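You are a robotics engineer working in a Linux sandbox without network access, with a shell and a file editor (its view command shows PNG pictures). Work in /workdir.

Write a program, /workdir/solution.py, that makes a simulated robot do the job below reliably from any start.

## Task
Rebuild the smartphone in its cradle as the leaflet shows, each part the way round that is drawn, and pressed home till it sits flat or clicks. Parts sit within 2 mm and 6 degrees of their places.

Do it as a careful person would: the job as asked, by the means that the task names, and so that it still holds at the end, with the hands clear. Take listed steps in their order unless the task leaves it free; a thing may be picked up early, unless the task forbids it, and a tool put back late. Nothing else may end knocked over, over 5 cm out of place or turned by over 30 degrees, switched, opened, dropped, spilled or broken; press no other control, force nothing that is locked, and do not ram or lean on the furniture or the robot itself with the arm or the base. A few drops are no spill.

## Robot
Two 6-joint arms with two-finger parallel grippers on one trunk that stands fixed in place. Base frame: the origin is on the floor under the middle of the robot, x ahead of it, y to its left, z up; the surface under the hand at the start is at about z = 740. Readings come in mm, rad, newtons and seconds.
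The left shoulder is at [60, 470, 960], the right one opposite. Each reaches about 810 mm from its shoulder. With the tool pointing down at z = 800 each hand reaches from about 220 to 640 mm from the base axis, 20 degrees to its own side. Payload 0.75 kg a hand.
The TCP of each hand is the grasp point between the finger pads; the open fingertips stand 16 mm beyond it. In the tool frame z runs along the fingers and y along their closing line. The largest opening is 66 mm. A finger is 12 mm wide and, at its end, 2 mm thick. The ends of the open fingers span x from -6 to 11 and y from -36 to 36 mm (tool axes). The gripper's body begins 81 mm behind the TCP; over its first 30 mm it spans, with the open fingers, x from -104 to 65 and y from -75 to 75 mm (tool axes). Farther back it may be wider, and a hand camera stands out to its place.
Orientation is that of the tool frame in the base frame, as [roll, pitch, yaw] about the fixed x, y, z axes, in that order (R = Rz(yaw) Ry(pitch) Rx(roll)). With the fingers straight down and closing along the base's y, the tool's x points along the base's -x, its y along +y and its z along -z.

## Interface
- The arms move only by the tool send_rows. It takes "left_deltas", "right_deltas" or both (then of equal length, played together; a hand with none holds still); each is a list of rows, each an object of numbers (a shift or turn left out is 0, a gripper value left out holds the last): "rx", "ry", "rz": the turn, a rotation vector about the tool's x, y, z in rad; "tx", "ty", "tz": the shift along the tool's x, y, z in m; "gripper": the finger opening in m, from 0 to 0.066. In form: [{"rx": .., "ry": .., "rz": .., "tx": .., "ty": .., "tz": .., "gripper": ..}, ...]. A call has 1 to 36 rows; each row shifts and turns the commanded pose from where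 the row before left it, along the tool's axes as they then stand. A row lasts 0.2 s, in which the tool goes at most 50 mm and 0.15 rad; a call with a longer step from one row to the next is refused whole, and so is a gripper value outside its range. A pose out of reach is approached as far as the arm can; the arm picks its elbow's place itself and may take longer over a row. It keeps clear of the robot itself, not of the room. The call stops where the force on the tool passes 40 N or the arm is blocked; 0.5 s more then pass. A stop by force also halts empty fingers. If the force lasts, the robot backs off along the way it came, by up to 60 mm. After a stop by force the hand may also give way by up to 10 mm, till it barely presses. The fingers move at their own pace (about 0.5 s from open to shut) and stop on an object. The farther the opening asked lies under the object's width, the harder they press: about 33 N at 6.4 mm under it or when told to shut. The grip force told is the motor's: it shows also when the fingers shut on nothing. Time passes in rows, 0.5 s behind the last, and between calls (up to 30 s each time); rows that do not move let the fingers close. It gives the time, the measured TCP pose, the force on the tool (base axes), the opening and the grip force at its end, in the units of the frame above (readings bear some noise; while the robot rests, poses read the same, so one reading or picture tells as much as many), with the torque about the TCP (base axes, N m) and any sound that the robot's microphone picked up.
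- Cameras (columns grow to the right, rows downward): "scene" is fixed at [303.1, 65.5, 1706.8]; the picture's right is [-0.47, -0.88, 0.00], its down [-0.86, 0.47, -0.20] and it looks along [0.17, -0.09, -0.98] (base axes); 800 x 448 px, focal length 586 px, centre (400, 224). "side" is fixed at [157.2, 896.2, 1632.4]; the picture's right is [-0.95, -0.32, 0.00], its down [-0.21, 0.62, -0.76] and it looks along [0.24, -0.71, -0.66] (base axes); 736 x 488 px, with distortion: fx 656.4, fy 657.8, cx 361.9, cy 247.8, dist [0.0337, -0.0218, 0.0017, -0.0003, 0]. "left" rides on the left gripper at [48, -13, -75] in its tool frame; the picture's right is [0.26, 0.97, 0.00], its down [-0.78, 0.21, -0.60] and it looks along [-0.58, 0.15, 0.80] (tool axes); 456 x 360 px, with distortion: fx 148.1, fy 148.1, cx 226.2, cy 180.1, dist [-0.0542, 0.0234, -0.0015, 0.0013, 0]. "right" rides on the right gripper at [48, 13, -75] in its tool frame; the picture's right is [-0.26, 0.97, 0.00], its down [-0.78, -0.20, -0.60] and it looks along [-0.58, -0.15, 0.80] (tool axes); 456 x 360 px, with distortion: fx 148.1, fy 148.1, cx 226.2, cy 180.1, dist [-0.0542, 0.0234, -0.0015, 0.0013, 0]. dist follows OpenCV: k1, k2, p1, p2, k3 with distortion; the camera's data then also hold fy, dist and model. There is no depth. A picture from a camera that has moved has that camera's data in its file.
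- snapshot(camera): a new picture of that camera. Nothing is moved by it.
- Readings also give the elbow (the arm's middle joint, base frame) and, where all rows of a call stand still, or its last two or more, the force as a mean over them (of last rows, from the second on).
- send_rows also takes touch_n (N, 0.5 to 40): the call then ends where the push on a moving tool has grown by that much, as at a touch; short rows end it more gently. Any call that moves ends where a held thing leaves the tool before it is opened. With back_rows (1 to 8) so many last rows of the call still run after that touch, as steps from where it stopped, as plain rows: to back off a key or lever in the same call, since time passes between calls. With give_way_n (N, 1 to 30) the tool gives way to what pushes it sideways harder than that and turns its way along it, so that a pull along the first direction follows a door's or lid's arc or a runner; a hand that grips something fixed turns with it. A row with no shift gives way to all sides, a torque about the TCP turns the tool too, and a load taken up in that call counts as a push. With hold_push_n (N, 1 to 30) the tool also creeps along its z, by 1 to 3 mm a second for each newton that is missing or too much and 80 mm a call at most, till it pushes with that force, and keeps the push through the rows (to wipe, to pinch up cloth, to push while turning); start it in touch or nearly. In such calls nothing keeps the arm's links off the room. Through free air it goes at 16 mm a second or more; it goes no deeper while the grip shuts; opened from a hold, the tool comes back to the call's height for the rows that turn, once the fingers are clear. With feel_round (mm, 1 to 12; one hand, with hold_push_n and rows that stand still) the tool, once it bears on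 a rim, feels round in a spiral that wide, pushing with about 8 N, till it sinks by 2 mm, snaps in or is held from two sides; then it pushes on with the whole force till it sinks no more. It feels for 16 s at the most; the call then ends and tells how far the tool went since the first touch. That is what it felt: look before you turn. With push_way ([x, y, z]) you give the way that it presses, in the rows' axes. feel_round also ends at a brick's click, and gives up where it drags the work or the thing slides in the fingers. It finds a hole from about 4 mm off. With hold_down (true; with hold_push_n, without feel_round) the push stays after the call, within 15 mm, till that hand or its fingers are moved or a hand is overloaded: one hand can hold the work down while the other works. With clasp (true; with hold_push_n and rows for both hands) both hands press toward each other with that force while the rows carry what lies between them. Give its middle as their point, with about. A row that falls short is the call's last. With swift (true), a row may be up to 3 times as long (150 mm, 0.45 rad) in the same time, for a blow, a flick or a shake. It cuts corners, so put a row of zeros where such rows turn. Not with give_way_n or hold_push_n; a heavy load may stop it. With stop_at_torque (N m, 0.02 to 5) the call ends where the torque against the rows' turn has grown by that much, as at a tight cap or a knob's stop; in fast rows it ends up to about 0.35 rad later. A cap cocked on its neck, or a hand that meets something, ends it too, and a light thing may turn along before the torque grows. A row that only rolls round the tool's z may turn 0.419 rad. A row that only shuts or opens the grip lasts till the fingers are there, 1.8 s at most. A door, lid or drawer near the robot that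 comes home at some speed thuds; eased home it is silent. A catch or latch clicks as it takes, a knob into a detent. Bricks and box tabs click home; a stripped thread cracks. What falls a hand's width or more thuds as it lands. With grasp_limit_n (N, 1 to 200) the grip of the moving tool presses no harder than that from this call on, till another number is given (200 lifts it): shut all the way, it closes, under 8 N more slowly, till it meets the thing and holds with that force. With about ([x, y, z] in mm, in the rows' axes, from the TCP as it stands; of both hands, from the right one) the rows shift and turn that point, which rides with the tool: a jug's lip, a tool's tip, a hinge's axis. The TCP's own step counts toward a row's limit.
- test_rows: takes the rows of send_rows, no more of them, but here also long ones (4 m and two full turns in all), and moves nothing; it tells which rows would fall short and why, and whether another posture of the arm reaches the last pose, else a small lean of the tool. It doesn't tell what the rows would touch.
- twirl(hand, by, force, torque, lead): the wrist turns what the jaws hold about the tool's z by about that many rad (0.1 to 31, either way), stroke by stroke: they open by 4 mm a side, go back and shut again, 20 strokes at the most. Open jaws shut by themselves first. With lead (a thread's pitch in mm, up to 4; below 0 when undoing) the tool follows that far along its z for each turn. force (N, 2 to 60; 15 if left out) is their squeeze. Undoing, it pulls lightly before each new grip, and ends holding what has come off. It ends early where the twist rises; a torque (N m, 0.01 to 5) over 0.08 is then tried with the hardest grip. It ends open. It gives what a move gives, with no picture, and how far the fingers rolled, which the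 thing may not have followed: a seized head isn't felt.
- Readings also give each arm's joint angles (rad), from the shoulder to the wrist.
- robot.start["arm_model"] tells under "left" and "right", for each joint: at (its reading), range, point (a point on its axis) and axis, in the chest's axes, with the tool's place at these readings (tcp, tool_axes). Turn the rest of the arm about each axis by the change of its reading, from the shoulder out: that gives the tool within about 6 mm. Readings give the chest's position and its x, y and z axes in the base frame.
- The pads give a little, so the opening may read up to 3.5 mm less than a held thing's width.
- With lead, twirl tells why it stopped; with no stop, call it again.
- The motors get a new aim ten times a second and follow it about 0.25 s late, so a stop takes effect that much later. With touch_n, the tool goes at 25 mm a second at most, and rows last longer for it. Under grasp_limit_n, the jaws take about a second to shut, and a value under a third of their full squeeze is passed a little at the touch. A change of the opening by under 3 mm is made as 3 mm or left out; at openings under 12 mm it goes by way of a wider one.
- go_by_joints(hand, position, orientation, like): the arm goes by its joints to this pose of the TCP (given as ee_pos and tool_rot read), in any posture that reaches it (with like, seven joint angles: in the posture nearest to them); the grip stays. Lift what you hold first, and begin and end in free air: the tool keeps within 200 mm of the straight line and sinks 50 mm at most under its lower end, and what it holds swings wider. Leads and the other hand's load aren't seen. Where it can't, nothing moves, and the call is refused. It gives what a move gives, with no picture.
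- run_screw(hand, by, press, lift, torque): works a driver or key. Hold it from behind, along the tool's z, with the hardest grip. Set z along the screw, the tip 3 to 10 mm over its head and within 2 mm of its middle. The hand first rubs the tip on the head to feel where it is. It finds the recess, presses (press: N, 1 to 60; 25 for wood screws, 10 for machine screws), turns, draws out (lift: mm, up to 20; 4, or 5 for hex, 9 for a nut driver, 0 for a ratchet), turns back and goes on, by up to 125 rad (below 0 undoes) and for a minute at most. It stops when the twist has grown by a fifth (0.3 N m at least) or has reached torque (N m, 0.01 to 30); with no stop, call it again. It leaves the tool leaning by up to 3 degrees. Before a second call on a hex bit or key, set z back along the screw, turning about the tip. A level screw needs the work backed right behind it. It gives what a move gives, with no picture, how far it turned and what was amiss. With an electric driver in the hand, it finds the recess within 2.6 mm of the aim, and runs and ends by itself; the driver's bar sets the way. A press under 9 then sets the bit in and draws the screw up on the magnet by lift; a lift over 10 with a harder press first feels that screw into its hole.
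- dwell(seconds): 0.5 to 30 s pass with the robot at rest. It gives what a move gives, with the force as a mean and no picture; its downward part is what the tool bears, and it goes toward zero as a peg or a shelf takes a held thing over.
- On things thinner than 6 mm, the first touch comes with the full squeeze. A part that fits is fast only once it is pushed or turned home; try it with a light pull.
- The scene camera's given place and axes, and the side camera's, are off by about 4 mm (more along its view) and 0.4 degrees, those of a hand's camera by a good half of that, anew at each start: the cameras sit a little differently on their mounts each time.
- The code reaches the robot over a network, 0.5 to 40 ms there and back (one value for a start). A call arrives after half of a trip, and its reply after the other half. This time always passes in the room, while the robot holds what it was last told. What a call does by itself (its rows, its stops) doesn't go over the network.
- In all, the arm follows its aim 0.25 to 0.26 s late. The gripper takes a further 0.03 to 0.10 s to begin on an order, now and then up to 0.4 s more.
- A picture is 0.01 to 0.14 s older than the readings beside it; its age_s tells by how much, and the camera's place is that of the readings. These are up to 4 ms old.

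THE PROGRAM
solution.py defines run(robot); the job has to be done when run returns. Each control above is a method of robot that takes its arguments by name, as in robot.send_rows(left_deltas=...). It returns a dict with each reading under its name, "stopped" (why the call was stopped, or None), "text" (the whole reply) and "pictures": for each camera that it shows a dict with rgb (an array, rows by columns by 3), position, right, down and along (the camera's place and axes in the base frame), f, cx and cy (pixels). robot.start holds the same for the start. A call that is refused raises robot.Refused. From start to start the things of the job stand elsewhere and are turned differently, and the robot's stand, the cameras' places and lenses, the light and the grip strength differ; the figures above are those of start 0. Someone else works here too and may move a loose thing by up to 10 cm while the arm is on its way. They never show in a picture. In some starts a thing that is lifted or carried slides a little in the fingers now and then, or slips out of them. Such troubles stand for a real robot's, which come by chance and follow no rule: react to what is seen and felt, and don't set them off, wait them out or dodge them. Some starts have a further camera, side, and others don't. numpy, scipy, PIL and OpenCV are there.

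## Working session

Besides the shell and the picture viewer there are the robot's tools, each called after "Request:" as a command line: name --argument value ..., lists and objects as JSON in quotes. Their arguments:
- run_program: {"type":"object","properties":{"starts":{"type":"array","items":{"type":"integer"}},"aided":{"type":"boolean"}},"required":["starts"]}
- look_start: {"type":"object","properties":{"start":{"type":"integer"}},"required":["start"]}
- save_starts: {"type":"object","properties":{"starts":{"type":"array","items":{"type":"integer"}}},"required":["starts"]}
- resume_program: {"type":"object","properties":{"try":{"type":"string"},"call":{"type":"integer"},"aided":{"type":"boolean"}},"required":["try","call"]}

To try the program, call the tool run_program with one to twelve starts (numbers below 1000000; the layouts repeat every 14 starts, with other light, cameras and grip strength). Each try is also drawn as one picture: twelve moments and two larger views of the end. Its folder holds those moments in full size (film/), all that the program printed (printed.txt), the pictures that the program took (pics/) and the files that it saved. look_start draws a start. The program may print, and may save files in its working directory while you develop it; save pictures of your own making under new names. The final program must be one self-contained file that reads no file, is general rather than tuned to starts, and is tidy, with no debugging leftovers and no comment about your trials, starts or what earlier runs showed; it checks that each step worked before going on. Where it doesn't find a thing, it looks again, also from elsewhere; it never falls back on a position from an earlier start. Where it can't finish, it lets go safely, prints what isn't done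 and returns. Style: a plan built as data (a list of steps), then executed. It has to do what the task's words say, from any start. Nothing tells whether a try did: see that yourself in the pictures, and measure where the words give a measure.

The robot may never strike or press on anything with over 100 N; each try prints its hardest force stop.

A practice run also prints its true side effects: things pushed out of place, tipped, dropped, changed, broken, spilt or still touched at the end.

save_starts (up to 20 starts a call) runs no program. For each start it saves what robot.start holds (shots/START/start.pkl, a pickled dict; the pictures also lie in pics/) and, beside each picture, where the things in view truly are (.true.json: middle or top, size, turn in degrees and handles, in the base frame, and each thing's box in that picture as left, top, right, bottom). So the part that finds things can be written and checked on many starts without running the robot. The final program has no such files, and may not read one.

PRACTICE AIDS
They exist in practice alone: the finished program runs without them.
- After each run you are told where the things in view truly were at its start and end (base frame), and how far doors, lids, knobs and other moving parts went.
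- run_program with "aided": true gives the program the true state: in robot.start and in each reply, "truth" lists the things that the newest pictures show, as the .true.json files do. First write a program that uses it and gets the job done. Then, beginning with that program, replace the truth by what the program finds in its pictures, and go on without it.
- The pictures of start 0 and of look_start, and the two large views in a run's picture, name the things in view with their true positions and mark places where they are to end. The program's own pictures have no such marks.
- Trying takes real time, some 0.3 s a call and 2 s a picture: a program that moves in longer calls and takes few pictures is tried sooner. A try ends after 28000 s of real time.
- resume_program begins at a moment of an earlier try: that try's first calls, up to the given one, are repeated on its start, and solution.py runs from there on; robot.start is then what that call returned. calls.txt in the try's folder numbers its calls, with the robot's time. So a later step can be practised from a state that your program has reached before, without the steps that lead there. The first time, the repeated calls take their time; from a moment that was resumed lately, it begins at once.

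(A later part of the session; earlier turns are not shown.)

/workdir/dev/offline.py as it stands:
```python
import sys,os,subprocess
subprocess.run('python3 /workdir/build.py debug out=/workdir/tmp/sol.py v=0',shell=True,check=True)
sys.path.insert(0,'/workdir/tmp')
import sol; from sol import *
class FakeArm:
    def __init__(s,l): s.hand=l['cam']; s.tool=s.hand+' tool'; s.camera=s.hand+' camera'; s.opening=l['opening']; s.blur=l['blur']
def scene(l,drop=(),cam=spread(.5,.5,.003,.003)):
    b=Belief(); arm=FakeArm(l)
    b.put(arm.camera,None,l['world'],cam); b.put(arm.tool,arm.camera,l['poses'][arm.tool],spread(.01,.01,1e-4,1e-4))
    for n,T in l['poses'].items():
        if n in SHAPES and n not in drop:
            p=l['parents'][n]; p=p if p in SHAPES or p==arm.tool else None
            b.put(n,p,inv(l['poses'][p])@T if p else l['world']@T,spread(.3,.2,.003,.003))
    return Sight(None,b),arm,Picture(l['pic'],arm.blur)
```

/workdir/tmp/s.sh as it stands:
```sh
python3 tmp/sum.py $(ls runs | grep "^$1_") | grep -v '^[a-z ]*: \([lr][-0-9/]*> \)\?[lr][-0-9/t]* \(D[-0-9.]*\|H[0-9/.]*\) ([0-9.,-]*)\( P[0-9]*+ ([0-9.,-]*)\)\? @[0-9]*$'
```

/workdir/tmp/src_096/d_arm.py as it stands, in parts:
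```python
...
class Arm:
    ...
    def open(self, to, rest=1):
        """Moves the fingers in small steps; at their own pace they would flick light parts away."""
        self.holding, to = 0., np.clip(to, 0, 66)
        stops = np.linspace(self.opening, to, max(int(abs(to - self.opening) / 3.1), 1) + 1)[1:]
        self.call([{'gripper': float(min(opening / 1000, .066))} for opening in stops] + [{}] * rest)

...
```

Request:
run_program --starts '[124,125,126,127,128,129,130,131,132,133,134,135]' --aided true

```text
start 124: the program ran to its end; ended at 1184 s after 690 calls; force stops 0; side effects: none; picture: runs/097_start124/film.png
truly, at the start (base frame, mm): screen frame middle [522.0, 227.0, 756.0], turned -100.0 degrees; earpiece middle [538.0, -220.0, 755.0], turned -104.0 degrees; loudspeaker middle [515.0, -86.0, 756.0], turned -104.0 degrees; vibration unit middle [484.0, -207.0, 756.0], turned -104.0 degrees; main board middle [387.0, 252.0, 755.0], turned -100.0 degrees; flat battery pack middle [403.0, 340.0, 756.0], turned -100.0 degrees; main camera middle [568.0, -100.0, 756.0], turned -104.0 degrees; wide camera middle [553.0, -160.0, 756.0], turned -104.0 degrees; charging socket block middle [499.0, -146.0, 756.0], turned -104.0 degrees; chip shield middle [455.0, -99.0, 754.0], turned -104.0 degrees; card reader middle [438.0, -167.0, 754.0], turned -104.0 degrees; board cover middle [402.0, -75.0, 754.0], turned -104.0 degrees; speaker cover middle [380.0, -162.0, 754.0], turned -104.0 degrees; back cover middle [548.0, 382.0, 749.0], turned -79.0 degrees; module mat middle [470.0, -139.0, 746.0], turned -104.0 degrees; wide plug middle [354.0, -458.0, 744.0], turned -90.0 degrees
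truly, at the end (base frame, mm): screen frame middle [540.0, 45.0, 761.0], turned -90.0 degrees; earpiece middle [596.0, 27.0, 764.0], turned -89.0 degrees; loudspeaker middle [489.0, 61.0, 765.0], turned -90.0 degrees; vibration unit middle [489.0, 24.0, 765.0], turned -90.0 degrees; main board middle [572.0, 45.0, 764.0], turned -90.0 degrees; flat battery pack middle [529.0, 45.0, 765.0], turned -90.0 degrees; main camera middle [594.0, 65.0, 766.0], turned -89.0 degrees; wide camera middle [595.0, 48.0, 765.0], turned -90.0 degrees; charging socket block middle [489.0, 39.0, 765.0], turned -90.0 degrees; chip shield middle [572.0, 56.0, 766.0], turned -92.0 degrees; card reader middle [572.0, 31.0, 766.0], turned -90.0 degrees; board cover middle [572.0, 45.0, 768.0], turned -88.0 degrees; speaker cover middle [489.0, 45.0, 768.0], turned -90.0 degrees; back cover middle [540.0, 45.0, 766.0], turned -90.0 degrees; wide plug middle [354.0, -458.0, 744.0], turned -90.0 degrees; wide parts mat middle [479.0, 281.0, 746.0], turned -100.0 degrees
FINISHED
END calls 690 pictures 175 cpu 128

start 125: the program ran to its end; ended at 479 s after 259 calls; force stops 0; side effects: none; picture: runs/097_start125/film.png
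truly, at the start (base frame, mm): screen frame middle [551.0, 245.0, 756.0], turned -99.0 degrees; earpiece middle [560.0, -238.0, 755.0], turned -93.0 degrees; loudspeaker middle [510.0, -111.0, 756.0], turned -93.0 degrees; vibration unit middle [505.0, -235.0, 756.0], turned -93.0 degrees; main board middle [415.0, 266.0, 755.0], turned -99.0 degrees; flat battery pack middle [429.0, 355.0, 756.0], turned -99.0 degrees; main camera middle [565.0, -114.0, 756.0], turned -93.0 degrees; wide camera middle [562.0, -176.0, 756.0], turned -93.0 degrees; charging socket block middle [507.0, -173.0, 756.0], turned -93.0 degrees; chip shield middle [454.0, -136.0, 754.0], turned -93.0 degrees; card reader middle [451.0, -206.0, 754.0], turned -93.0 degrees; board cover middle [398.0, -123.0, 754.0], turned -93.0 degrees; speaker cover middle [393.0, -213.0, 754.0], turned -93.0 degrees; back cover middle [602.0, 405.0, 748.0], turned 37.0 degrees; module mat middle [477.0, -172.0, 746.0], turned -93.0 degrees; wide plug middle [355.0, -458.0, 744.0], turned -90.0 degrees
truly, at the end (base frame, mm): screen frame middle [540.0, 46.0, 761.0], turned -90.0 degrees; earpiece middle [596.0, 28.0, 764.0], turned -90.0 degrees; loudspeaker middle [510.0, -111.0, 756.0], turned -93.0 degrees; vibration unit middle [505.0, -235.0, 756.0], turned -93.0 degrees; main board middle [415.0, 266.0, 755.0], turned -99.0 degrees; flat battery pack middle [429.0, 355.0, 756.0], turned -99.0 degrees; main camera middle [594.0, 66.0, 769.0], turned -38.0 degrees; wide camera middle [595.0, 49.0, 765.0], turned -90.0 degrees; charging socket block middle [507.0, -173.0, 756.0], turned -93.0 degrees; chip shield middle [454.0, -136.0, 754.0], turned -93.0 degrees; card reader middle [451.0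, -206.0, 754.0], turned -93.0 degrees; board cover middle [398.0, -123.0, 754.0], turned -93.0 degrees; speaker cover middle [393.0, -213.0, 754.0], turned -93.0 degrees; back cover middle [602.0, 405.0, 748.0], turned 37.0 degrees; module mat middle [477.0, -172.0, 746.0], turned -93.0 degrees; wide parts mat middle [506.0, 297.0, 746.0], turned -99.0 degrees
^^^
  File "solution.py", line 735, in call
    raise Dropped
<run_path>.Dropped

During handling of the above exception, another exception occurred:

Traceback (most recent call last):
  File "solution.py", line 1778, in run
    try: experiment(job)
         ~~~~~~~~~~^^^^^
  File "solution.py", line 1767, in experiment
    action(job, *names)
    ~~~~~~^^^^^^^^^^^^^
  File "solution.py", line 1644, in fit
    elif self.carry(name, leg):
         ~~~~~~~~~~^^^^^^^^^^^
  File "solution.py", line 1550, in carry
    self.find(name)
    ~~~~~~~~~^^^^^^
  File "solution.py", line 1185, in find
    raise Unfinished(f'the {name} was not found')
<run_path>.Unfinished: the main camera was not found

END calls 259 pictures 66 cpu 69

start 126: the program ran to its end; ended at 1349 s after 778 calls; force stops 0; side effects: none; picture: runs/097_start126/film.png
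truly, at the start (base frame, mm): screen frame middle [553.0, 212.0, 756.0], turned -92.0 degrees; earpiece middle [559.0, -226.0, 755.0], turned -86.0 degrees; loudspeaker middle [496.0, -106.0, 756.0], turned -86.0 degrees; vibration unit middle [504.0, -230.0, 756.0], turned -86.0 degrees; main board middle [416.0, 217.0, 755.0], turned -92.0 degrees; flat battery pack middle [420.0, 307.0, 756.0], turned -92.0 degrees; main camera middle [551.0, -102.0, 756.0], turned -86.0 degrees; wide camera middle [555.0, -164.0, 756.0], turned -86.0 degrees; charging socket block middle [500.0, -168.0, 756.0], turned -86.0 degrees; chip shield middle [443.0, -137.0, 754.0], turned -86.0 degrees; card reader middle [447.0, -207.0, 754.0], turned -86.0 degrees; board cover middle [385.0, -131.0, 754.0], turned -86.0 degrees; speaker cover middle [391.0, -220.0, 754.0], turned -86.0 degrees; back cover middle [399.0, 62.0, 744.0], turned 5.0 degrees; module mat middle [470.0, -170.0, 746.0], turned -86.0 degrees; wide parts mat middle [503.0, 259.0, 746.0], turned -92.0 degrees
truly, at the end (base frame, mm): screen frame middle [540.0, 45.0, 761.0], turned -90.0 degrees; earpiece middle [595.0, 32.0, 766.0], turned -85.0 degrees; loudspeaker middle [488.0, 61.0, 765.0], turned -91.0 degrees; vibration unit middle [488.0, 24.0, 765.0], turned -89.0 degrees; main board middle [572.0, 45.0, 764.0], turned -90.0 degrees; flat battery pack middle [528.0, 45.0, 765.0], turned -90.0 degrees; main camera middle [594.0, 65.0, 766.0], turned -91.0 degrees; wide camera middle [595.0, 48.0, 765.0], turned -91.0 degrees; charging socket block middle [488.0, 40.0, 765.0], turned -90.0 degrees; chip shield middle [572.0, 57.0, 766.0], turned -93.0 degrees; card reader middle [572.0, 31.0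, 766.0], turned -90.0 degrees; board cover middle [572.0, 45.0, 768.0], turned -92.0 degrees; speaker cover middle [488.0, 45.0, 768.0], turned -90.0 degrees; back cover middle [399.0, 62.0, 744.0], turned 5.0 degrees; wide parts mat middle [503.0, 259.0, 746.0], turned -92.0 degrees; wide plug middle [355.0, -458.0, 744.0], turned -90.0 degrees
Traceback (most recent call last):
  File "solution.py", line 1778, in run
    try: experiment(job)
         ~~~~~~~~~~^^^^^
  File "solution.py", line 1767, in experiment
    action(job, *names)
    ~~~~~~^^^^^^^^^^^^^
  File "solution.py", line 1662, in confirm
    self.fit(name)
    ~~~~~~~~^^^^^^
  File "solution.py", line 1654, in fit
    raise Unfinished(f'the {name} could not be fitted')
<run_path>.Unfinished: the earpiece could not be fitted

END calls 778 pictures 179 cpu 123

start 127: the program ran to its end; ended at 1393 s after 813 calls; force stops 0; side effects: none; picture: runs/097_start127/film.png
truly, at the start (base frame, mm): screen frame middle [525.0, 181.0, 756.0], turned -90.0 degrees; earpiece middle [600.0, -229.0, 755.0], turned -86.0 degrees; loudspeaker middle [536.0, -109.0, 756.0], turned -86.0 degrees; vibration unit middle [545.0, -233.0, 756.0], turned -86.0 degrees; main board middle [388.0, 181.0, 755.0], turned -90.0 degrees; flat battery pack middle [388.0, 271.0, 756.0], turned -90.0 degrees; main camera middle [591.0, -105.0, 756.0], turned -86.0 degrees; wide camera middle [595.0, -167.0, 756.0], turned -86.0 degrees; charging socket block middle [540.0, -171.0, 756.0], turned -86.0 degrees; chip shield middle [483.0, -140.0, 754.0], turned -86.0 degrees; card reader middle [488.0, -210.0, 754.0], turned -86.0 degrees; board cover middle [425.0, -134.0, 754.0], turned -86.0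 degrees; speaker cover middle [432.0, -224.0, 754.0], turned -86.0 degrees; back cover middle [562.0, 311.0, 750.0], turned 135.0 degrees; module mat middle [510.0, -173.0, 746.0], turned -86.0 degrees; wide parts mat middle [473.0, 226.0, 746.0], turned -90.0 degrees
truly, at the end (base frame, mm): screen frame middle [540.0, 45.0, 761.0], turned -90.0 degrees; earpiece middle [596.0, 28.0, 764.0], turned -90.0 degrees; loudspeaker middle [488.0, 61.0, 765.0], turned -90.0 degrees; vibration unit middle [488.0, 24.0, 765.0], turned -90.0 degrees; main board middle [572.0, 46.0, 764.0], turned -90.0 degrees; flat battery pack middle [528.0, 45.0, 765.0], turned -90.0 degrees; main camera middle [594.0, 65.0, 766.0], turned -88.0 degrees; wide camera middle [595.0, 48.0, 765.0], turned -90.0 degrees; charging socket block middle [488.0, 40.0, 765.0], turned -90.0 degrees; chip shield middle [572.0, 57.0, 766.0], turned -91.0 degrees; card reader middle [571.0, 32.0, 766.0], turned -91.0 degrees; board cover middle [572.0, 45.0, 768.0], turned -87.0 degrees; speaker cover middle [488.0, 45.0, 768.0], turned -91.0 degrees; back cover middle [540.0, 45.0, 766.0], turned -90.0 degrees; wide plug middle [355.0, -458.0, 744.0], turned -90.0 degrees; wide parts mat middle [473.0, 226.0, 746.0], turned -90.0 degrees
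FINISHED
END calls 813 pictures 193 cpu 135

start 128: the program ran to its end; ended at 1040 s after 653 calls; force stops 0; side effects: none; picture: runs/097_start128/film.png
truly, at the start (base frame, mm): screen frame middle [552.0, 103.0, 756.0], turned -78.0 degrees; earpiece middle [548.0, -359.0, 755.0], turned -104.0 degrees; loudspeaker middle [526.0, -225.0, 756.0], turned -104.0 degrees; vibration unit middle [495.0, -345.0, 756.0], turned -104.0 degrees; main board middle [418.0, 75.0, 755.0], turned -78.0 degrees; flat battery pack middle [400.0, 163.0, 756.0], turned -78.0 degrees; main camera middle [579.0, -239.0, 756.0], turned -104.0 degrees; wide camera middle [564.0, -299.0, 756.0], turned -104.0 degrees; charging socket block middle [510.0, -285.0, 756.0], turned -104.0 degrees; chip shield middle [466.0, -238.0, 754.0], turned -104.0 degrees; card reader middle [448.0, -306.0, 754.0], turned -104.0 degrees; board cover middle [413.0, -214.0, 754.0], turned -104.0 degrees; speaker cover middle [391.0, -301.0, 754.0], turned -104.0 degrees; back cover middle [525.0, 219.0, 750.0], turned -93.0 degrees; wide plug middle [354.0, -558.0, 744.0], turned -90.0 degrees; module mat middle [481.0, -278.0, 746.0], turned -104.0 degrees
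truly, at the end (base frame, mm): screen frame middle [540.0, -55.0, 761.0], turned -90.0 degrees; earpiece middle [596.0, -72.0, 764.0], turned -90.0 degrees; loudspeaker middle [488.0, -39.0, 765.0], turned -90.0 degrees; vibration unit middle [488.0, -76.0, 765.0], turned -90.0 degrees; main board middle [572.0, -55.0, 764.0], turned -90.0 degrees; flat battery pack middle [528.0, -55.0, 765.0], turned -90.0 degrees; main camera middle [594.0, -35.0, 766.0], turned -91.0 degrees; wide camera middle [595.0, -52.0, 765.0], turned -90.0 degrees; charging socket block middle [488.0, -61.0, 765.0], turned -90.0 degrees; chip shield middle [572.0, -43.0, 766.0], turned -90.0 degrees; card reader middle [572.0, -69.0, 766.0], turned -91.0 degrees; board cover middle [572.0, -55.0, 768.0], turned -91.0 degrees; speaker cover middle [488.0, -55.0, 768.0], turned -90.0 degrees; back cover middle [540.0, -55.0, 766.0], turned -90.0 degrees; module mat middle [481.0, -278.0, 746.0], turned -104.0 degrees; control board middle [502.0, 505.0, 758.0], turned -90.0 degrees
FINISHED
END calls 653 pictures 167 cpu 114

start 129: the program ran to its end; ended at 1362 s after 768 calls; force stops 0; side effects: none; picture: runs/097_start129/film.png
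truly, at the start (base frame, mm): screen frame middle [570.0, 210.0, 756.0], turned -80.0 degrees; earpiece middle [604.0, -277.0, 755.0], turned -97.0 degrees; loudspeaker middle [564.0, -147.0, 756.0], turned -97.0 degrees; vibration unit middle [549.0, -270.0, 756.0], turned -97.0 degrees; main board middle [435.0, 186.0, 755.0], turned -80.0 degrees; flat battery pack middle [419.0, 274.0, 756.0], turned -80.0 degrees; main camera middle [619.0, -154.0, 756.0], turned -97.0 degrees; wide camera middle [611.0, -216.0, 756.0], turned -97.0 degrees; charging socket block middle [557.0, -209.0, 756.0], turned -97.0 degrees; chip shield middle [506.0, -167.0, 754.0], turned -97.0 degrees; card reader middle [498.0, -237.0, 754.0], turned -97.0 degrees; board cover middle [451.0, -151.0, 754.0], turned -97.0 degrees; speaker cover middle [440.0, -240.0, 754.0], turned -97.0 degrees; back cover middle [595.0, 354.0, 748.0], turned 80.0 degrees; module mat middle [527.0, -205.0, 746.0], turned -97.0 degrees; wide plug middle [354.0, -458.0, 744.0], turned -90.0 degrees
truly, at the end (base frame, mm): screen frame middle [540.0, 45.0, 761.0], turned -90.0 degrees; earpiece middle [596.0, 27.0, 764.0], turned -90.0 degrees; loudspeaker middle [489.0, 60.0, 765.0], turned -90.0 degrees; vibration unit middle [489.0, 24.0, 765.0], turned -90.0 degrees; main board middle [572.0, 45.0, 764.0], turned -90.0 degrees; flat battery pack middle [529.0, 45.0, 765.0], turned -90.0 degrees; main camera middle [594.0, 64.0, 766.0], turned -89.0 degrees; wide camera middle [595.0, 48.0, 765.0], turned -91.0 degrees; charging socket block middle [489.0, 39.0, 765.0], turned -90.0 degrees; chip shield middle [572.0, 56.0, 766.0], turned -91.0 degrees; card reader middle [572.0, 31.0,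 766.0], turned -89.0 degrees; board cover middle [572.0, 45.0, 768.0], turned -90.0 degrees; speaker cover middle [489.0, 45.0, 768.0], turned -90.0 degrees; back cover middle [540.0, 45.0, 766.0], turned -90.0 degrees; wide plug middle [354.0, -458.0, 744.0], turned -90.0 degrees; wide parts mat middle [510.0, 245.0, 746.0], turned -80.0 degrees
FINISHED
END calls 768 pictures 191 cpu 127

start 130: the program ran to its end; ended at 1191 s after 720 calls; force stops 0; side effects: none; picture: runs/097_start130/film.png
truly, at the start (base frame, mm): screen frame middle [570.0, 149.0, 756.0], turned -84.0 degrees; earpiece middle [553.0, -305.0, 755.0], turned -104.0 degrees; loudspeaker middle [530.0, -172.0, 756.0], turned -104.0 degrees; vibration unit middle [500.0, -292.0, 756.0], turned -104.0 degrees; main board middle [434.0, 136.0, 755.0], turned -84.0 degrees; flat battery pack middle [425.0, 225.0, 756.0], turned -84.0 degrees; main camera middle [583.0, -185.0, 756.0], turned -104.0 degrees; wide camera middle [568.0, -245.0, 756.0], turned -104.0 degrees; charging socket block middle [515.0, -232.0, 756.0], turned -104.0 degrees; chip shield middle [470.0, -184.0, 754.0], turned -104.0 degrees; card reader middle [453.0, -252.0, 754.0], turned -104.0 degrees; board cover middle [417.0, -161.0, 754.0], turned -104.0 degrees; speaker cover middle [395.0, -248.0, 754.0], turned -104.0 degrees; back cover middle [534.0, 320.0, 748.0], turned 64.0 degrees; module mat middle [486.0, -224.0, 746.0], turned -104.0 degrees; wide parts mat middle [514.0, 189.0, 746.0], turned -84.0 degrees
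truly, at the end (base frame, mm): screen frame middle [540.0, -5.0, 761.0], turned -90.0 degrees; earpiece middle [596.0, -22.0, 764.0], turned -90.0 degrees; loudspeaker middle [489.0, 11.0, 765.0], turned -90.0 degrees; vibration unit middle [489.0, -26.0, 765.0], turned -90.0 degrees; main board middle [572.0, -5.0, 764.0], turned -90.0 degrees; flat battery pack middle [529.0, -5.0, 765.0], turned -90.0 degrees; main camera middle [594.0, 15.0, 766.0], turned -90.0 degrees; wide camera middle [595.0, -2.0, 765.0], turned -89.0 degrees; charging socket block middle [488.0, -10.0, 765.0], turned -91.0 degrees; chip shield middle [572.0, 6.0, 766.0], turned -90.0 degrees; card reader middle [572.0, -19.0, 766.0], turned -91.0 degrees; board cover middle [572.0, -5.0, 768.0], turned -90.0 degrees; speaker cover middle [488.0, -5.0, 768.0], turned -89.0 degrees; back cover middle [540.0, -5.0, 766.0], turned -90.0 degrees; power button middle [385.0, 520.0, 754.0], turned -90.0 degrees; module mat middle [486.0, -224.0, 746.0], turned -104.0 degrees
FINISHED
END calls 720 pictures 167 cpu 117

start 131: the program ran to its end; ended at 1164 s after 722 calls; force stops 0; side effects: none; picture: runs/097_start131/film.png
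truly, at the start (base frame, mm): screen frame middle [545.0, 153.0, 756.0], turned -80.0 degrees; earpiece middle [625.0, -315.0, 755.0], turned -86.0 degrees; loudspeaker middle [562.0, -195.0, 756.0], turned -86.0 degrees; vibration unit middle [570.0, -318.0, 756.0], turned -86.0 degrees; main board middle [410.0, 129.0, 755.0], turned -80.0 degrees; flat battery pack middle [394.0, 217.0, 756.0], turned -80.0 degrees; main camera middle [616.0, -191.0, 756.0], turned -86.0 degrees; wide camera middle [621.0, -253.0, 756.0], turned -86.0 degrees; charging socket block middle [566.0, -257.0, 756.0], turned -86.0 degrees; chip shield middle [509.0, -226.0, 754.0], turned -86.0 degrees; card reader middle [514.0, -295.0, 754.0], turned -86.0 degrees; board cover middle [451.0, -220.0, 754.0], turned -86.0 degrees; speaker cover middle [457.0, -309.0, 754.0], turned -86.0 degrees; back cover middle [559.0, 280.0, 750.0], turned 121.0 degrees; module mat middle [536.0, -259.0, 746.0], turned -86.0 degrees; wide plug middle [354.0, -558.0, 744.0], turned -90.0 degrees
truly, at the end (base frame, mm): screen frame middle [540.0, -55.0, 761.0], turned -90.0 degrees; earpiece middle [595.0, -73.0, 764.0], turned -90.0 degrees; loudspeaker middle [488.0, -39.0, 765.0], turned -90.0 degrees; vibration unit middle [488.0, -77.0, 765.0], turned -90.0 degrees; main board middle [571.0, -55.0, 764.0], turned -90.0 degrees; flat battery pack middle [528.0, -55.0, 765.0], turned -90.0 degrees; main camera middle [594.0, -36.0, 766.0], turned -90.0 degrees; wide camera middle [595.0, -52.0, 765.0], turned -91.0 degrees; charging socket block middle [488.0, -61.0, 765.0], turned -90.0 degrees; chip shield middle [571.0, -44.0, 766.0], turned -90.0 degrees; card reader middle [571.0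, -69.0, 766.0], turned -91.0 degrees; board cover middle [571.0, -55.0, 768.0], turned -91.0 degrees; speaker cover middle [488.0, -55.0, 768.0], turned -91.0 degrees; back cover middle [540.0, -55.0, 766.0], turned -90.0 degrees; power button middle [385.0, 470.0, 754.0], turned -90.0 degrees; top cap middle [444.0, 505.0, 751.0], turned -90.0 degrees
FINISHED
END calls 722 pictures 169 cpu 114

start 132: the program ran to its end; ended at 1148 s after 694 calls; force stops 0; side effects: none; picture: runs/097_start132/film.png
truly, at the start (base frame, mm): screen frame middle [540.0, 188.0, 756.0], turned -101.0 degrees; earpiece middle [575.0, -265.0, 755.0], turned -100.0 degrees; loudspeaker middle [542.0, -133.0, 756.0], turned -100.0 degrees; vibration unit middle [521.0, -256.0, 756.0], turned -100.0 degrees; main board middle [405.0, 215.0, 755.0], turned -101.0 degrees; flat battery pack middle [423.0, 303.0, 756.0], turned -101.0 degrees; main camera middle [596.0, -143.0, 756.0], turned -100.0 degrees; wide camera middle [585.0, -204.0, 756.0], turned -100.0 degrees; charging socket block middle [531.0, -195.0, 756.0], turned -100.0 degrees; chip shield middle [483.0, -151.0, 754.0], turned -100.0 degrees; card reader middle [471.0, -220.0, 754.0], turned -100.0 degrees; board cover middle [428.0, -131.0, 754.0], turned -100.0 degrees; speaker cover middle [413.0, -220.0, 754.0], turned -100.0 degrees; back cover middle [523.0, 305.0, 750.0], turned -15.0 degrees; module mat middle [502.0, -189.0, 746.0], turned -100.0 degrees; wide plug middle [355.0, -458.0, 744.0], turned -90.0 degrees
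truly, at the end (base frame, mm): screen frame middle [540.0, 45.0, 761.0], turned -90.0 degrees; earpiece middle [596.0, 27.0, 764.0], turned -90.0 degrees; loudspeaker middle [488.0, 61.0, 765.0], turned -90.0 degrees; vibration unit middle [489.0, 24.0, 765.0], turned -90.0 degrees; main board middle [572.0, 45.0, 764.0], turned -90.0 degrees; flat battery pack middle [528.0, 45.0, 765.0], turned -90.0 degrees; main camera middle [594.0, 65.0, 766.0], turned -90.0 degrees; wide camera middle [595.0, 48.0, 765.0], turned -90.0 degrees; charging socket block middle [488.0, 39.0, 765.0], turned -90.0 degrees; chip shield middle [572.0, 56.0, 766.0], turned -92.0 degrees; card reader middle [572.0, 31.0, 766.0], turned -91.0 degrees; board cover middle [572.0, 45.0, 768.0], turned -90.0 degrees; speaker cover middle [488.0, 45.0, 768.0], turned -90.0 degrees; back cover middle [540.0, 45.0, 766.0], turned -90.0 degrees; wide plug middle [355.0, -458.0, 744.0], turned -90.0 degrees; wide parts mat middle [497.0, 242.0, 746.0], turned -101.0 degrees
FINISHED
END calls 694 pictures 179 cpu 122

start 133: the program ran to its end; ended at 1211 s after 728 calls; force stops 0; side effects: none; picture: runs/097_start133/film.png
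truly, at the start (base frame, mm): screen frame middle [565.0, 200.0, 756.0], turned -94.0 degrees; earpiece middle [579.0, -274.0, 755.0], turned -95.0 degrees; loudspeaker middle [535.0, -146.0, 756.0], turned -95.0 degrees; vibration unit middle [524.0, -270.0, 756.0], turned -95.0 degrees; main board middle [429.0, 211.0, 755.0], turned -94.0 degrees; flat battery pack middle [436.0, 300.0, 756.0], turned -94.0 degrees; main camera middle [590.0, -151.0, 756.0], turned -95.0 degrees; wide camera middle [584.0, -213.0, 756.0], turned -95.0 degrees; charging socket block middle [529.0, -208.0, 756.0], turned -95.0 degrees; chip shield middle [478.0, -168.0, 754.0], turned -95.0 degrees; card reader middle [472.0, -238.0, 754.0], turned -95.0 degrees; board cover middle [422.0, -153.0, 754.0], turned -95.0 degrees; speaker cover middle [414.0, -243.0, 754.0], turned -95.0 degrees; back cover middle [496.0, 121.0, 750.0], turned -102.0 degrees; module mat middle [500.0, -205.0, 746.0], turned -95.0 degrees; wide parts mat middle [517.0, 249.0, 746.0], turned -94.0 degrees
truly, at the end (base frame, mm): screen frame middle [540.0, 45.0, 761.0], turned -90.0 degrees; earpiece middle [596.0, 27.0, 764.0], turned -90.0 degrees; loudspeaker middle [488.0, 61.0, 765.0], turned -90.0 degrees; vibration unit middle [488.0, 24.0, 765.0], turned -90.0 degrees; main board middle [572.0, 45.0, 764.0], turned -90.0 degrees; flat battery pack middle [528.0, 45.0, 765.0], turned -90.0 degrees; main camera middle [594.0, 65.0, 766.0], turned -90.0 degrees; wide camera middle [595.0, 48.0, 765.0], turned -91.0 degrees; charging socket block middle [488.0, 39.0, 765.0], turned -90.0 degrees; chip shield middle [572.0, 56.0, 766.0], turned -91.0 degrees; card reader middle [572.0,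 31.0, 766.0], turned -90.0 degrees; board cover middle [572.0, 45.0, 768.0], turned -90.0 degrees; speaker cover middle [488.0, 45.0, 768.0], turned -90.0 degrees; back cover middle [540.0, 45.0, 766.0], turned -90.0 degrees; wide plug middle [354.0, -458.0, 744.0], turned -90.0 degrees; wide parts mat middle [517.0, 249.0, 746.0], turned -94.0 degrees
FINISHED
END calls 728 pictures 191 cpu 129

start 134: the program ran to its end; ended at 1112 s after 686 calls; force stops 0; side effects: none; picture: runs/097_start134/film.png
truly, at the start (base frame, mm): screen frame middle [553.0, 155.0, 756.0], turned -75.0 degrees; earpiece middle [607.0, -311.0, 755.0], turned -93.0 degrees; loudspeaker middle [559.0, -184.0, 756.0], turned -93.0 degrees; vibration unit middle [553.0, -308.0, 756.0], turned -93.0 degrees; main board middle [421.0, 120.0, 755.0], turned -75.0 degrees; flat battery pack middle [398.0, 207.0, 756.0], turned -75.0 degrees; main camera middle [614.0, -187.0, 756.0], turned -93.0 degrees; wide camera middle [611.0, -249.0, 756.0], turned -93.0 degrees; charging socket block middle [556.0, -246.0, 756.0], turned -93.0 degrees; chip shield middle [503.0, -208.0, 754.0], turned -93.0 degrees; card reader middle [499.0, -278.0, 754.0], turned -93.0 degrees; board cover middle [446.0, -195.0, 754.0], turned -93.0 degrees; speaker cover middle [442.0, -285.0, 754.0], turned -93.0 degrees; back cover middle [510.0, 272.0, 750.0], turned 53.0 degrees; module mat middle [526.0, -244.0, 746.0], turned -93.0 degrees; wide plug middle [354.0, -558.0, 744.0], turned -90.0 degrees
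truly, at the end (base frame, mm): screen frame middle [540.0, -55.0, 761.0], turned -90.0 degrees; earpiece middle [596.0, -72.0, 764.0], turned -90.0 degrees; loudspeaker middle [489.0, -39.0, 765.0], turned -90.0 degrees; vibration unit middle [488.0, -76.0, 765.0], turned -90.0 degrees; main board middle [572.0, -55.0, 764.0], turned -90.0 degrees; flat battery pack middle [529.0, -55.0, 765.0], turned -90.0 degrees; main camera middle [594.0, -35.0, 766.0], turned -90.0 degrees; wide camera middle [595.0, -52.0, 765.0], turned -90.0 degrees; charging socket block middle [489.0, -61.0, 765.0], turned -90.0 degrees; chip shield middle [572.0, -43.0, 766.0], turned -91.0 degrees; card reader middle [572.0, -69.0, 766.0], turned -90.0 degrees; board cover middle [572.0, -55.0, 768.0], turned -91.0 degrees; speaker cover middle [489.0, -55.0, 768.0], turned -91.0 degrees; back cover middle [540.0, -55.0, 766.0], turned -90.0 degrees; top cap middle [444.0, 505.0, 751.0], turned -90.0 degrees; module mat middle [526.0, -244.0, 746.0], turned -93.0 degrees
FINISHED
END calls 686 pictures 179 cpu 132

start 135: the program ran to its end; ended at 1114 s after 669 calls; force stops 0; side effects: none; picture: runs/097_start135/film.png
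truly, at the start (base frame, mm): screen frame middle [531.0, 227.0, 756.0], turned -88.0 degrees; earpiece middle [579.0, -154.0, 755.0], turned -87.0 degrees; loudspeaker middle [518.0, -33.0, 756.0], turned -87.0 degrees; vibration unit middle [524.0, -157.0, 756.0], turned -87.0 degrees; main board middle [394.0, 222.0, 755.0], turned -88.0 degrees; flat battery pack middle [391.0, 312.0, 756.0], turned -88.0 degrees; main camera middle [573.0, -30.0, 756.0], turned -87.0 degrees; wide camera middle [576.0, -92.0, 756.0], turned -87.0 degrees; charging socket block middle [521.0, -95.0, 756.0], turned -87.0 degrees; chip shield middle [464.0, -63.0, 754.0], turned -87.0 degrees; card reader middle [468.0, -133.0, 754.0], turned -87.0 degrees; board cover middle [407.0, -56.0, 754.0], turned -87.0 degrees; speaker cover middle [412.0, -146.0, 754.0], turned -87.0 degrees; back cover middle [514.0, 391.0, 749.0], turned -15.0 degrees; module mat middle [491.0, -96.0, 746.0], turned -87.0 degrees; wide plug middle [354.0, -408.0, 744.0], turned -90.0 degrees
truly, at the end (base frame, mm): screen frame middle [540.0, 95.0, 761.0], turned -90.0 degrees; earpiece middle [596.0, 77.0, 764.0], turned -90.0 degrees; loudspeaker middle [489.0, 111.0, 765.0], turned -90.0 degrees; vibration unit middle [488.0, 74.0, 765.0], turned -90.0 degrees; main board middle [572.0, 95.0, 764.0], turned -90.0 degrees; flat battery pack middle [529.0, 95.0, 765.0], turned -90.0 degrees; main camera middle [594.0, 114.0, 766.0], turned -91.0 degrees; wide camera middle [595.0, 98.0, 765.0], turned -91.0 degrees; charging socket block middle [488.0, 89.0, 765.0], turned -90.0 degrees; chip shield middle [572.0, 106.0, 766.0], turned -92.0 degrees; card reader middle [572.0, 81.0, 766.0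], turned -91.0 degrees; board cover middle [572.0, 95.0, 768.0], turned -91.0 degrees; speaker cover middle [488.0, 95.0, 768.0], turned -90.0 degrees; back cover middle [540.0, 95.0, 766.0], turned -90.0 degrees; wide plug middle [354.0, -408.0, 744.0], turned -90.0 degrees; wide parts mat middle [477.0, 270.0, 746.0], turned -88.0 degrees
FINISHED
END calls 669 pictures 178 cpu 125
```

```bash
cd /workdir; sh tmp/s.sh 097 | cut -c1-330; echo; grep -n "dropped" -B14 runs/097_start125/trace.txt | cut -c1-190 | head -40; grep -n "dropped" -A22 runs/097_start125/trace.txt | cut -c1-150 | tail -22
```

```text
== 097_start124
main came: r0/28> l0/36t0 <stopped  (): the held thing left t> DROP@179 found P7+ (0.1,0.1) @198
board cov: l0/36t0 <stopped  (): the held thing left t> DROP@591 found (0.3,0.1) @602
board cov: l0/36t0 <stopped  (): the held thing left t> DROP@616 found P17+ (0.8,0.2) @635
 FINISHED END calls 690 pictures 175 cpu 128
== 097_start125
main came: r0/28> l0/36t0 <stopped  (): the held thing left t> DROP@201 END calls 259 pictures 66 cpu 69
== 097_start126
  ? ear (4.1,1.3) END calls 778 pictures 179 cpu 123
== 097_start127
chip shie: r0/28> l0/28t0 found l0/28t0 H5/0.2 (5.0,1.3)[y0 t2] l-90/36t0 H2/0.3 (0.5,1.2)[y4 t2] P12+ (0.2,-0.1)[y4 t2] @554
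  ? mai (3.9,2.3) l0/36t0 D0.2 mai (0.2,0.1) @592
 FINISHED END calls 813 pictures 193 cpu 135
== 097_start128
 FINISHED END calls 653 pictures 167 cpu 114
== 097_start129
card read: r0/28> l0/36t0 found r-180/-36> l0/28t4 l0/28t4 r-180/-36> l-90/28t8 SHIFT l0/36t0 H0/0.0 (0.3,1.7) P7+ (0.4,0.5) @484
 FINISHED END calls 768 pictures 191 cpu 127
== 097_start130
earpiece: r0/28t10 D-1.0 D-0.5 (0.1,0.3) @99
main boar: l0/36t10 D-1.0 D0.5 (0.3,0.6) @390
 FINISHED END calls 720 pictures 167 cpu 117
== 097_start131
 FINISHED END calls 722 pictures 169 cpu 114
== 097_start132
 FINISHED END calls 694 pictures 179 cpu 122
== 097_start133
charging : r90/36t0 H1/0.0 (0.2,1.7) P17- (0.7,1.6) P12+ (0.3,0.5) @356
 FINISHED END calls 728 pictures 191 cpu 129
== 097_start134
charging : r0/28t0 H3/2.3 (0.6,1.7) P17- (0.9,1.6) P12+ (0.4,0.6) @285
main boar: l0/28> r0/28t0 <stopped  (): the held thing left t> DROP@320 found r0/28t0 D-0.3 (0.2,0.5) @356
battery: l0/28> <stopped  (): the held thing left t> DROP@464 found r0/28t0 <stopped  (): the held thing left t> DROP@479 found r0/28t0 D-0.3 (0.2,0.6) @512
 FINISHED END calls 686 pictures 179 cpu 132
== 097_start135
 FINISHED END calls 669 pictures 178 cpu 125

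373-   OFFSET main camera [-195.93  -59.54  -22.03   -0.33    1.01  -14.88]
374-   run t=330.9 miss [0.27 0.68 0.18] [-0.51 -5.04  2.8 ] F [-4.2  8.8  2.4] sag [  0.  -2.   3. -12.  -4.   0.] q [-1.17  0.87  1.33  0.87  0.81  1.55]
375-  picture 40 t=330.9
376-   see l cradle          like 0.93 sup 0.73 shift [ 0.1  -0.59 -0.1 ] [-0. -1. -2.] chi 1.6 blur 0.55
377-   see l main camera     like 0.97 sup 0.81 shift [ 0.12 -0.11 -0.07] [ 0. -0. -0.] chi 0.8 blur 0.56
378-   OFFSET main camera [-195.86  -59.58  -22.07   -0.26    1.04  -15.28]
379-   run t=334.1 miss [-0.31  0.33 -0.09] [-1.39  0.18  2.94] F [-3.1  9.1  2.9] sag [ -0.  -2.   3. -14.  -3.   2.] q [-1.17  0.88  1.33  0.89  0.8   1.54]
380-   run t=335.9 miss [ 0.49 -1.58  0.41] [ 1.63 -1.07 -7.07] F [-3.9  9.   2.4] sag [  0.  -3.   3. -13.  -3.  -3.] q [-1.17  0.9   1.33  0.9   0.79  1.51]
381-   run t=337.6 miss [0.92 0.84 1.21] [ 5.05 -3.35  3.43] F [-2.5  8.5  4.3] sag [  1.  -3.   4. -11.  -5.  -1.] q [-1.17  0.9   1.33  0.89  0.78  1.52]
382-   run t=339.4 miss [0.76 0.27 0.52] [ 3.33 -3.18  0.25] F [-4.   9.2  3.8] sag [  1.  -3.   4. -10.  -6.  -1.] q [-1.17  0.9   1.33  0.9   0.79  1.51]
383-   at [0.76 0.27 0.52] opening 32
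384-   shut [-0.12  0.73 -0.36] width 12.8 of 14
385-CK 200 held main camera t=343 truth [397.0, 5.0, 770.0] yaw -91.0 tilt 0 [767.0, 774.0]
386-NEWS 346.0 ['stopped in row 10 (left hand): the held thing left the tool; the commanded pose is now the measured one']
387:CK 201 dropped main camera t=346 truth [594.0, 66.0, 769.0] yaw -38.0 tilt 90 [762.0, 776.0]
388-   run t=350.1 miss [-2.69  0.21 -2.69] [ 3.15  3.68 -1.71] F [-7.8  9.9  1.5] sag [-1. -2.  1. -9. -2. -3.] q [-0.87  0.88  1.1   0.68  0.81  2.0
389-  picture 41 t=350.1
390-   see l cradle          like 0.94 sup 0.79 shift [ 0.12  0.19 -0.08] [ 1.  1. -1.] chi 0.6 blur 0.56
391-   see l screen frame    like 0.95 sup 0.77 shift [0.01 0.01 0.03] [-0. -0. -0.] chi 0.4 blur 0.55
392-     rough -0.104 [624.56  36.94] -14.0
393-     rough -0.108 [602.47  40.34] 31.0
394-     rough -0.126 [602.47  40.34] -29.0
395-     rough -0.140 [479.31 -25.92] 16.0
396-     rough -0.141 [457.22 -35.26] 16.0
397-     rough -0.143 [556.6  -38.66] -14.0
398-     rough -0.149 [559.15 -26.77] -14.0
399-     rough -0.149 [551.51 -56.5 ] -14.0
400-   candidate main camera [627.89  35.53 745.97] -14.0 True 0.40 0.16 0.54 view 0.75 0.75
401-   candidate main camera [627.89  35.53 752.97] -14.0 False 0.54 0.09 0.26 view 0.73 0.73
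402-   candidate main camera [474.89 -33.51 740.01] 16.0 True 0.26 0.06 0.32 view 0.34 0.33
403-   candidate main camera [474.89 -33.51 747.01] 16.0 False 0.03 -0.00 0.03 view 0.35 0.34
404-   candidate main camera [451.13 -43.57 740.01] 16.0 True 0.19 0.06 0.25 view 0.29 0.28
405-   candidate main camera [451.13 -43.57 747.01] 16.0 False 0.15 0.03 0.18 view 0.34 0.34
406-   candidate main camera [558.07 -47.22 740.01] -14.0 True 0.22 0.23 0.45 view 0.33 0.33
407-   candidate main camera [558.07 -47.22 747.01] -14.0 False 0.57 0.39 0.96 view 0.23 0.23
408-   candidate main camera [560.81 -34.43 740.01] -14.0 True 0.26 0.23 0.48 view 0.36 0.36
409-   candidate main camera [560.81 -34.43 747.01] -14.0 False 0.17 0.18 0.35 view 0.43 0.43
```

```bash
cd /workdir; grep -nE "earpiece|NUDGE|went|NEWS" runs/097_start126/trace.txt | grep -vE "see |candidate|ends" | cut -c1-190 | head -70
```

```text
144:LEG earpiece right cost 11.8 heading 0 lean 28 to [360.   0.   0.]
150:   OFFSET earpiece [ -37.66 -252.97   -9.39   -0.1    -1.74   65.53]
155:   OFFSET earpiece [ -37.57 -252.99   -9.39   -0.13   -1.72   66.41]
165:CK 61 held earpiece t=116 truth [559.0, -224.0, 782.0] yaw -86.0 tilt 1 [779.0, 784.0]
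173:   OFFSET earpiece [-236.6   -33.04   -9.15  -10.4    -9.73    3.21]
177:LEG earpiece left cost 5.6 heading 0 lean 28 tilt [0. 8.]
186:   OFFSET earpiece [-243.25  -30.67  -22.89    0.15   -2.48    5.41]
191:   OFFSET earpiece [-243.33  -30.7   -22.87    0.29   -2.49    7.02]
197:CK 80 held earpiece t=149 truth [350.0, -5.0, 770.0] yaw -90.0 tilt 0 [767.0, 772.0]
203:   OFFSET earpiece [  -1.94   -2.31   16.75 -142.24 -185.96   -3.22]
209:   OFFSET earpiece [  -0.36   -0.97    9.37 -135.85 -198.51   -1.53]
220:   OFFSET earpiece [  -0.27   -0.51    0.88 -162.42 -190.15    7.85]
221:  DRAWN earpiece True corner [-0.11  0.75 -1.51] [-162. -190.    8.] worst [-0.16  0.71]
238:  INSPECT earpiece 3 [-0.31  0.23 -0.15 33.96 28.13  6.66] misfit [0.37 0.29]
239:CK 101 placed earpiece t=180 truth [595.0, 28.0, 764.0] yaw -90.0 tilt 0 [762.0, 767.0]
240:CK 101 done earpiece t=180 truth [595.0, 28.0, 764.0] yaw -90.0 tilt 0 [762.0, 767.0]
344:NEWS 294.1 ['heard: snap']
476:NEWS 421.3 ['heard: snap']
512:  INSPECT earpiece 3 [ -0.6    0.27   0.06   4.09  52.56 -10.72] misfit [0.7  0.36]
513:CK 254 done earpiece t=442 truth [595.0, 28.0, 764.0] yaw -90.0 tilt 0 [762.0, 767.0]
731:NEWS 690.3 ['heard: snap']
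959:NEWS 883.7 ['heard: snap']
1114:NEWS 1011.1 ['heard: snap']
1315:NEWS 1178.5 ['heard: snap']
1452:NEWS 1318.8 ['heard: snap']
1505:  INSPECT earpiece 3 [ -1.08   3.77   0.56  74.06 -10.07  62.11] misfit [4.12 1.28]
1518:<run_path>.Unfinished: the earpiece could not be fitted
```

```bash
cd /workdir; sed -n 1330,1520p runs/097_start126/trace.txt | grep -vE "see |run t|picture|hover|OFFSET" | cut -c1-170; cat tmp/crop.py; grep -n "picture" runs/097_start126/trace.txt | tail -16 | tr '\n' ' '
```

```text
  INSPECT speaker cover 3 [-0.45 -0.13 -0.55  0.29 38.01  3.74] misfit [ 0.56 -0.2 ]
CK 690 placed speaker cover t=1190 truth [488.0, 45.0, 768.0] yaw -90.0 tilt 0 [768.0, 769.0]
CK 690 done speaker cover t=1190 truth [488.0, 45.0, 768.0] yaw -90.0 tilt 0 [768.0, 769.0]
  INSPECT main board 3 [  0.4   -0.38   0.07   6.74 -20.84  -5.5 ] misfit [0.55 0.5 ]
CK 696 done main board t=1200 truth [572.0, 45.0, 764.0] yaw -90.0 tilt 0 [762.0, 766.0]
LEG board cover right cost 7.5 heading 180 lean 28 to [400.   -40.    -1.57]
   ends board cover [1.05 2.1 ]
   at [-0.73  0.47 -0.41] opening 66
   shut [-0.75 -0.02  0.46] width 54.0 of 55
CK 709 held board cover t=1224 truth [386.0, -131.0, 783.0] yaw -86.0 tilt 2 [781.0, 785.0]
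   room 10
LEG board cover left cost 0.5 heading 0 lean 36 tilt [0. 0.]
   ends board cover [1.6 2.4]
   at [-0.24 -0.12 -0.28] opening 66
   shut [-0.82 -0.72 -0.24] width 54.0 of 55
CK 732 held board cover t=1270 truth [393.0, -42.0, 764.0] yaw 180.0 tilt 0 [763.0, 765.0]
  HOVER board cover 0 lift 0.0 [0.33 0.43 2.69] [ 3. -2. -3.]
   room 10
  INSPECT board cover 3 [ 0.04 -0.01  1.09  4.8   4.79 -9.38] misfit [0.3  1.28]
CK 749 placed board cover t=1304 truth [572.0, 45.0, 770.0] yaw -90.0 tilt 0 [769.0, 770.0]
   push 7 [0.63 0.1  0.02] F [ 0.3  0.4 10.1] aim1 1.038 False
   push 12 [ 0.82 -0.15  0.29] F [ 4.9 -5.4 15.3] aim1 1.054 False
NEWS 1318.8 ['heard: snap']
   push 17 [0.66 0.05 1.16] F [-0.2  2.1 19.3] aim1 1.070 True
  PRESSED board cover 17 True
  INSPECT board cover 3 [ -0.    -0.18   0.09  -1.88   0.27 -40.8 ] misfit [1.13 0.14]
CK 766 placed board cover t=1330 truth [572.0, 45.0, 768.0] yaw -92.0 tilt 0 [768.0, 769.0]
CK 766 done board cover t=1330 truth [572.0, 45.0, 768.0] yaw -92.0 tilt 0 [768.0, 769.0]
  INSPECT battery 3 [-0.47  0.04  0.49  0.9   6.04 -2.13] misfit [0.53 0.68]
CK 772 done battery t=1339 truth [528.0, 45.0, 765.0] yaw -90.0 tilt 0 [762.0, 767.0]
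  INSPECT earpiece 3 [ -1.08   3.77   0.56  74.06 -10.07  62.11] misfit [4.12 1.28]
Traceback (most recent call last):
  File "solution.py", line 1778, in run
    try: experiment(job)
         ~~~~~~~~~~^^^^^
  File "solution.py", line 1767, in experiment
    action(job, *names)
    ~~~~~~^^^^^^^^^^^^^
  File "solution.py", line 1662, in confirm
    self.fit(name)
    ~~~~~~~~^^^^^^
  File "solution.py", line 1654, in fit
    raise Unfinished(f'the {name} could not be fitted')
<run_path>.Unfinished: the earpiece could not be fitted

import sys; sys.path.insert(0,'/workdir/dev')
from offline import *
import dbg
# crop.py RUN name half scale i j k
L=pickle.load(open(f'/workdir/runs/{sys.argv[1]}/log.pkl','rb')); n=sys.argv[2]; h=int(sys.argv[3]); k=float(sys.argv[4]); ims=[]
for i in map(int,sys.argv[5:]):
    l=L[i]; p=l['poses'][n][:3,3]; u,v=(p[:2]/p[2]*l['pic']['f']+(l['pic']['cx'],l['pic']['cy'])).astype(int)
    im=cv2.copyMakeBorder(np.ascontiguousarray(l['pic']['rgb'][...,::-1]),h,h,h,h,cv2.BORDER_CONSTANT)[v:v+2*h,u:u+2*h]
    ims.append(dbg.label(cv2.resize(im,None,fx=k,fy=k,interpolation=cv2.INTER_CUBIC),f"{i} {l['cam'][0]} {l['tag']}"))
cv2.imwrite('/workdir/tmp/v.png',dbg.sheet(ims,1300))
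1398:  picture 164 t=1259.0 1409:  picture 165 t=1281.7 1415:  picture 166 t=1284.2 1428:  picture 167 t=1297.7 1433:  picture 168 t=1300.6 1438:  picture 169 t=1303.7 1456:  picture 170 t=1323.8 1461:  picture 171 t=1326.9 1466:  picture 172 t=1330.1 1474:  picture 173 t=1332.9 1479:  picture 174 t=1335.9 1484:  picture 175 t=1338.8 1491:  picture 176 t=1342.2 1496:  picture 177 t=1345.4 1501:  picture 178 t=1348.5 1520:END calls 778 pictures 179 cpu 123 
```

```bash
cd /workdir; grep -nE "picture|^CK|LEG" runs/097_start126/trace.txt | awk -F: '$1>480' | grep -E "CK .* (done|held)" | cut -c1-60 | tr '\n' ';'; python3 - <<'EOF'
import pickle, numpy as np
L=pickle.load(open('/workdir/runs/097_start126/log.pkl','rb'))
out=[]
for i,l in enumerate(L):
    if i>60 and 'earpiece' in l['poses']:
        p=l['poses']['earpiece'][:3,3]
        if np.linalg.norm(p)<135 and p[2]>50: out.append((i,l['cam'][0],l['tag'],int(np.linalg.norm(p))))
print(out)
EOF
```

```text
496:CK 248 done main camera t=432 truth [594.0, 65.0, 766.0];513:CK 254 done earpiece t=442 truth [595.0, 28.0, 764.0] ya;533:CK 267 held vibration unit t=470 truth [507.0, -229.0, 7;577:CK 291 done vibration unit t=509 truth [488.0, 24.0, 765;603:CK 309 held loudspeaker t=546 truth [499.0, -106.0, 783.;647:CK 333 done loudspeaker t=588 truth [488.0, 61.0, 765.0];672:CK 352 held charging socket t=629 truth [501.0, -169.0, ;750:CK 393 done charging socket t=701 truth [488.0, 39.0, 76;771:CK 399 done vibration unit t=710 truth [488.0, 24.0, 765;772:CK 399 done loudspeaker t=710 truth [488.0, 61.0, 765.0];797:CK 414 held main board t=733 truth [418.0, 216.0, 784.0];841:CK 436 done main board t=766 truth [571.0, 45.0, 764.0] ;863:CK 451 held card reader t=793 truth [449.0, -206.0, 784.;903:CK 478 held card reader t=838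 truth [392.0, -43.0, 762.0;982:CK 513 done card reader t=895 truth [572.0, 31.0, 766.0];999:CK 519 done main board t=904 truth [572.0, 45.0, 764.0] ;1018:CK 531 held chip shield t=926 truth [442.0, -135.0, 785;1053:CK 553 held chip shield t=962 truth [392.0, -43.0, 763.;1137:CK 590 done chip shield t=1022 truth [572.0, 57.0, 766.;1154:CK 596 done main board t=1032 truth [572.0, 45.0, 764.0;1180:CK 614 held battery t=1063 truth [421.0, 306.0, 784.0] ;1223:CK 635 done battery t=1096 truth [528.0, 46.0, 765.0] y;1244:CK 641 done vibration unit t=1106 truth [488.0, 24.0, 7;1245:CK 641 done loudspeaker t=1106 truth [488.0, 61.0, 765.;1266:CK 655 held speaker cover t=1130 truth [391.0, -219.0, ;1335:CK 690 done speaker cover t=1190 truth [488.0, 45.0, 76;1352:CK 696 done main board t=1200 truth [572.0, 45.0, 764.0;1374:CK 709 held board cover t=1224 truth [386.0, -131.0, 78;1407:CK 732 held board cover t=1270 truth [393.0, -42.0, 764;1472:CK 766 done board cover t=1330 truth [572.0, 45.0, 768.;1489:CK 772 done battery t=1339 truth [528.0, 45.0, 765.0] y;[(91, 'l', '736.8', 132), (92, 'l', '739.1', 121), (93, 'l', '754.5', 115), (104, 'l', '841.4', 128), (105, 'l', '843.8', 122), (123, 'l', '968.4', 127), (137, 'l', '1083.7', 127), (166, 'l', '1284.2', 129)]
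```

```bash
cd /workdir; python3 tmp/crop.py 097_start126 earpiece 30 3.5 93 96 105 108 112 115 123 127 131 134 137 140 143 158 161 166 167 170 173 176 177
```

```text
Traceback (most recent call last):
  File "/workdir/tmp/crop.py", line 9, in <module>
    ims.append(dbg.label(cv2.resize(im,None,fx=k,fy=k,interpolation=cv2.INTER_CUBIC),f"{i} {l['cam'][0]} {l['tag']}"))
                         ~~~~~~~~~~^^^^^^^^^^^^^^^^^^^^^^^^^^^^^^^^^^^^^^^^^^^^^^^^^
cv2.error: OpenCV(4.12.0) /io/opencv/modules/imgproc/src/resize.cpp:4208: error: (-215:Assertion failed) !ssize.empty() in function 'resize'
```

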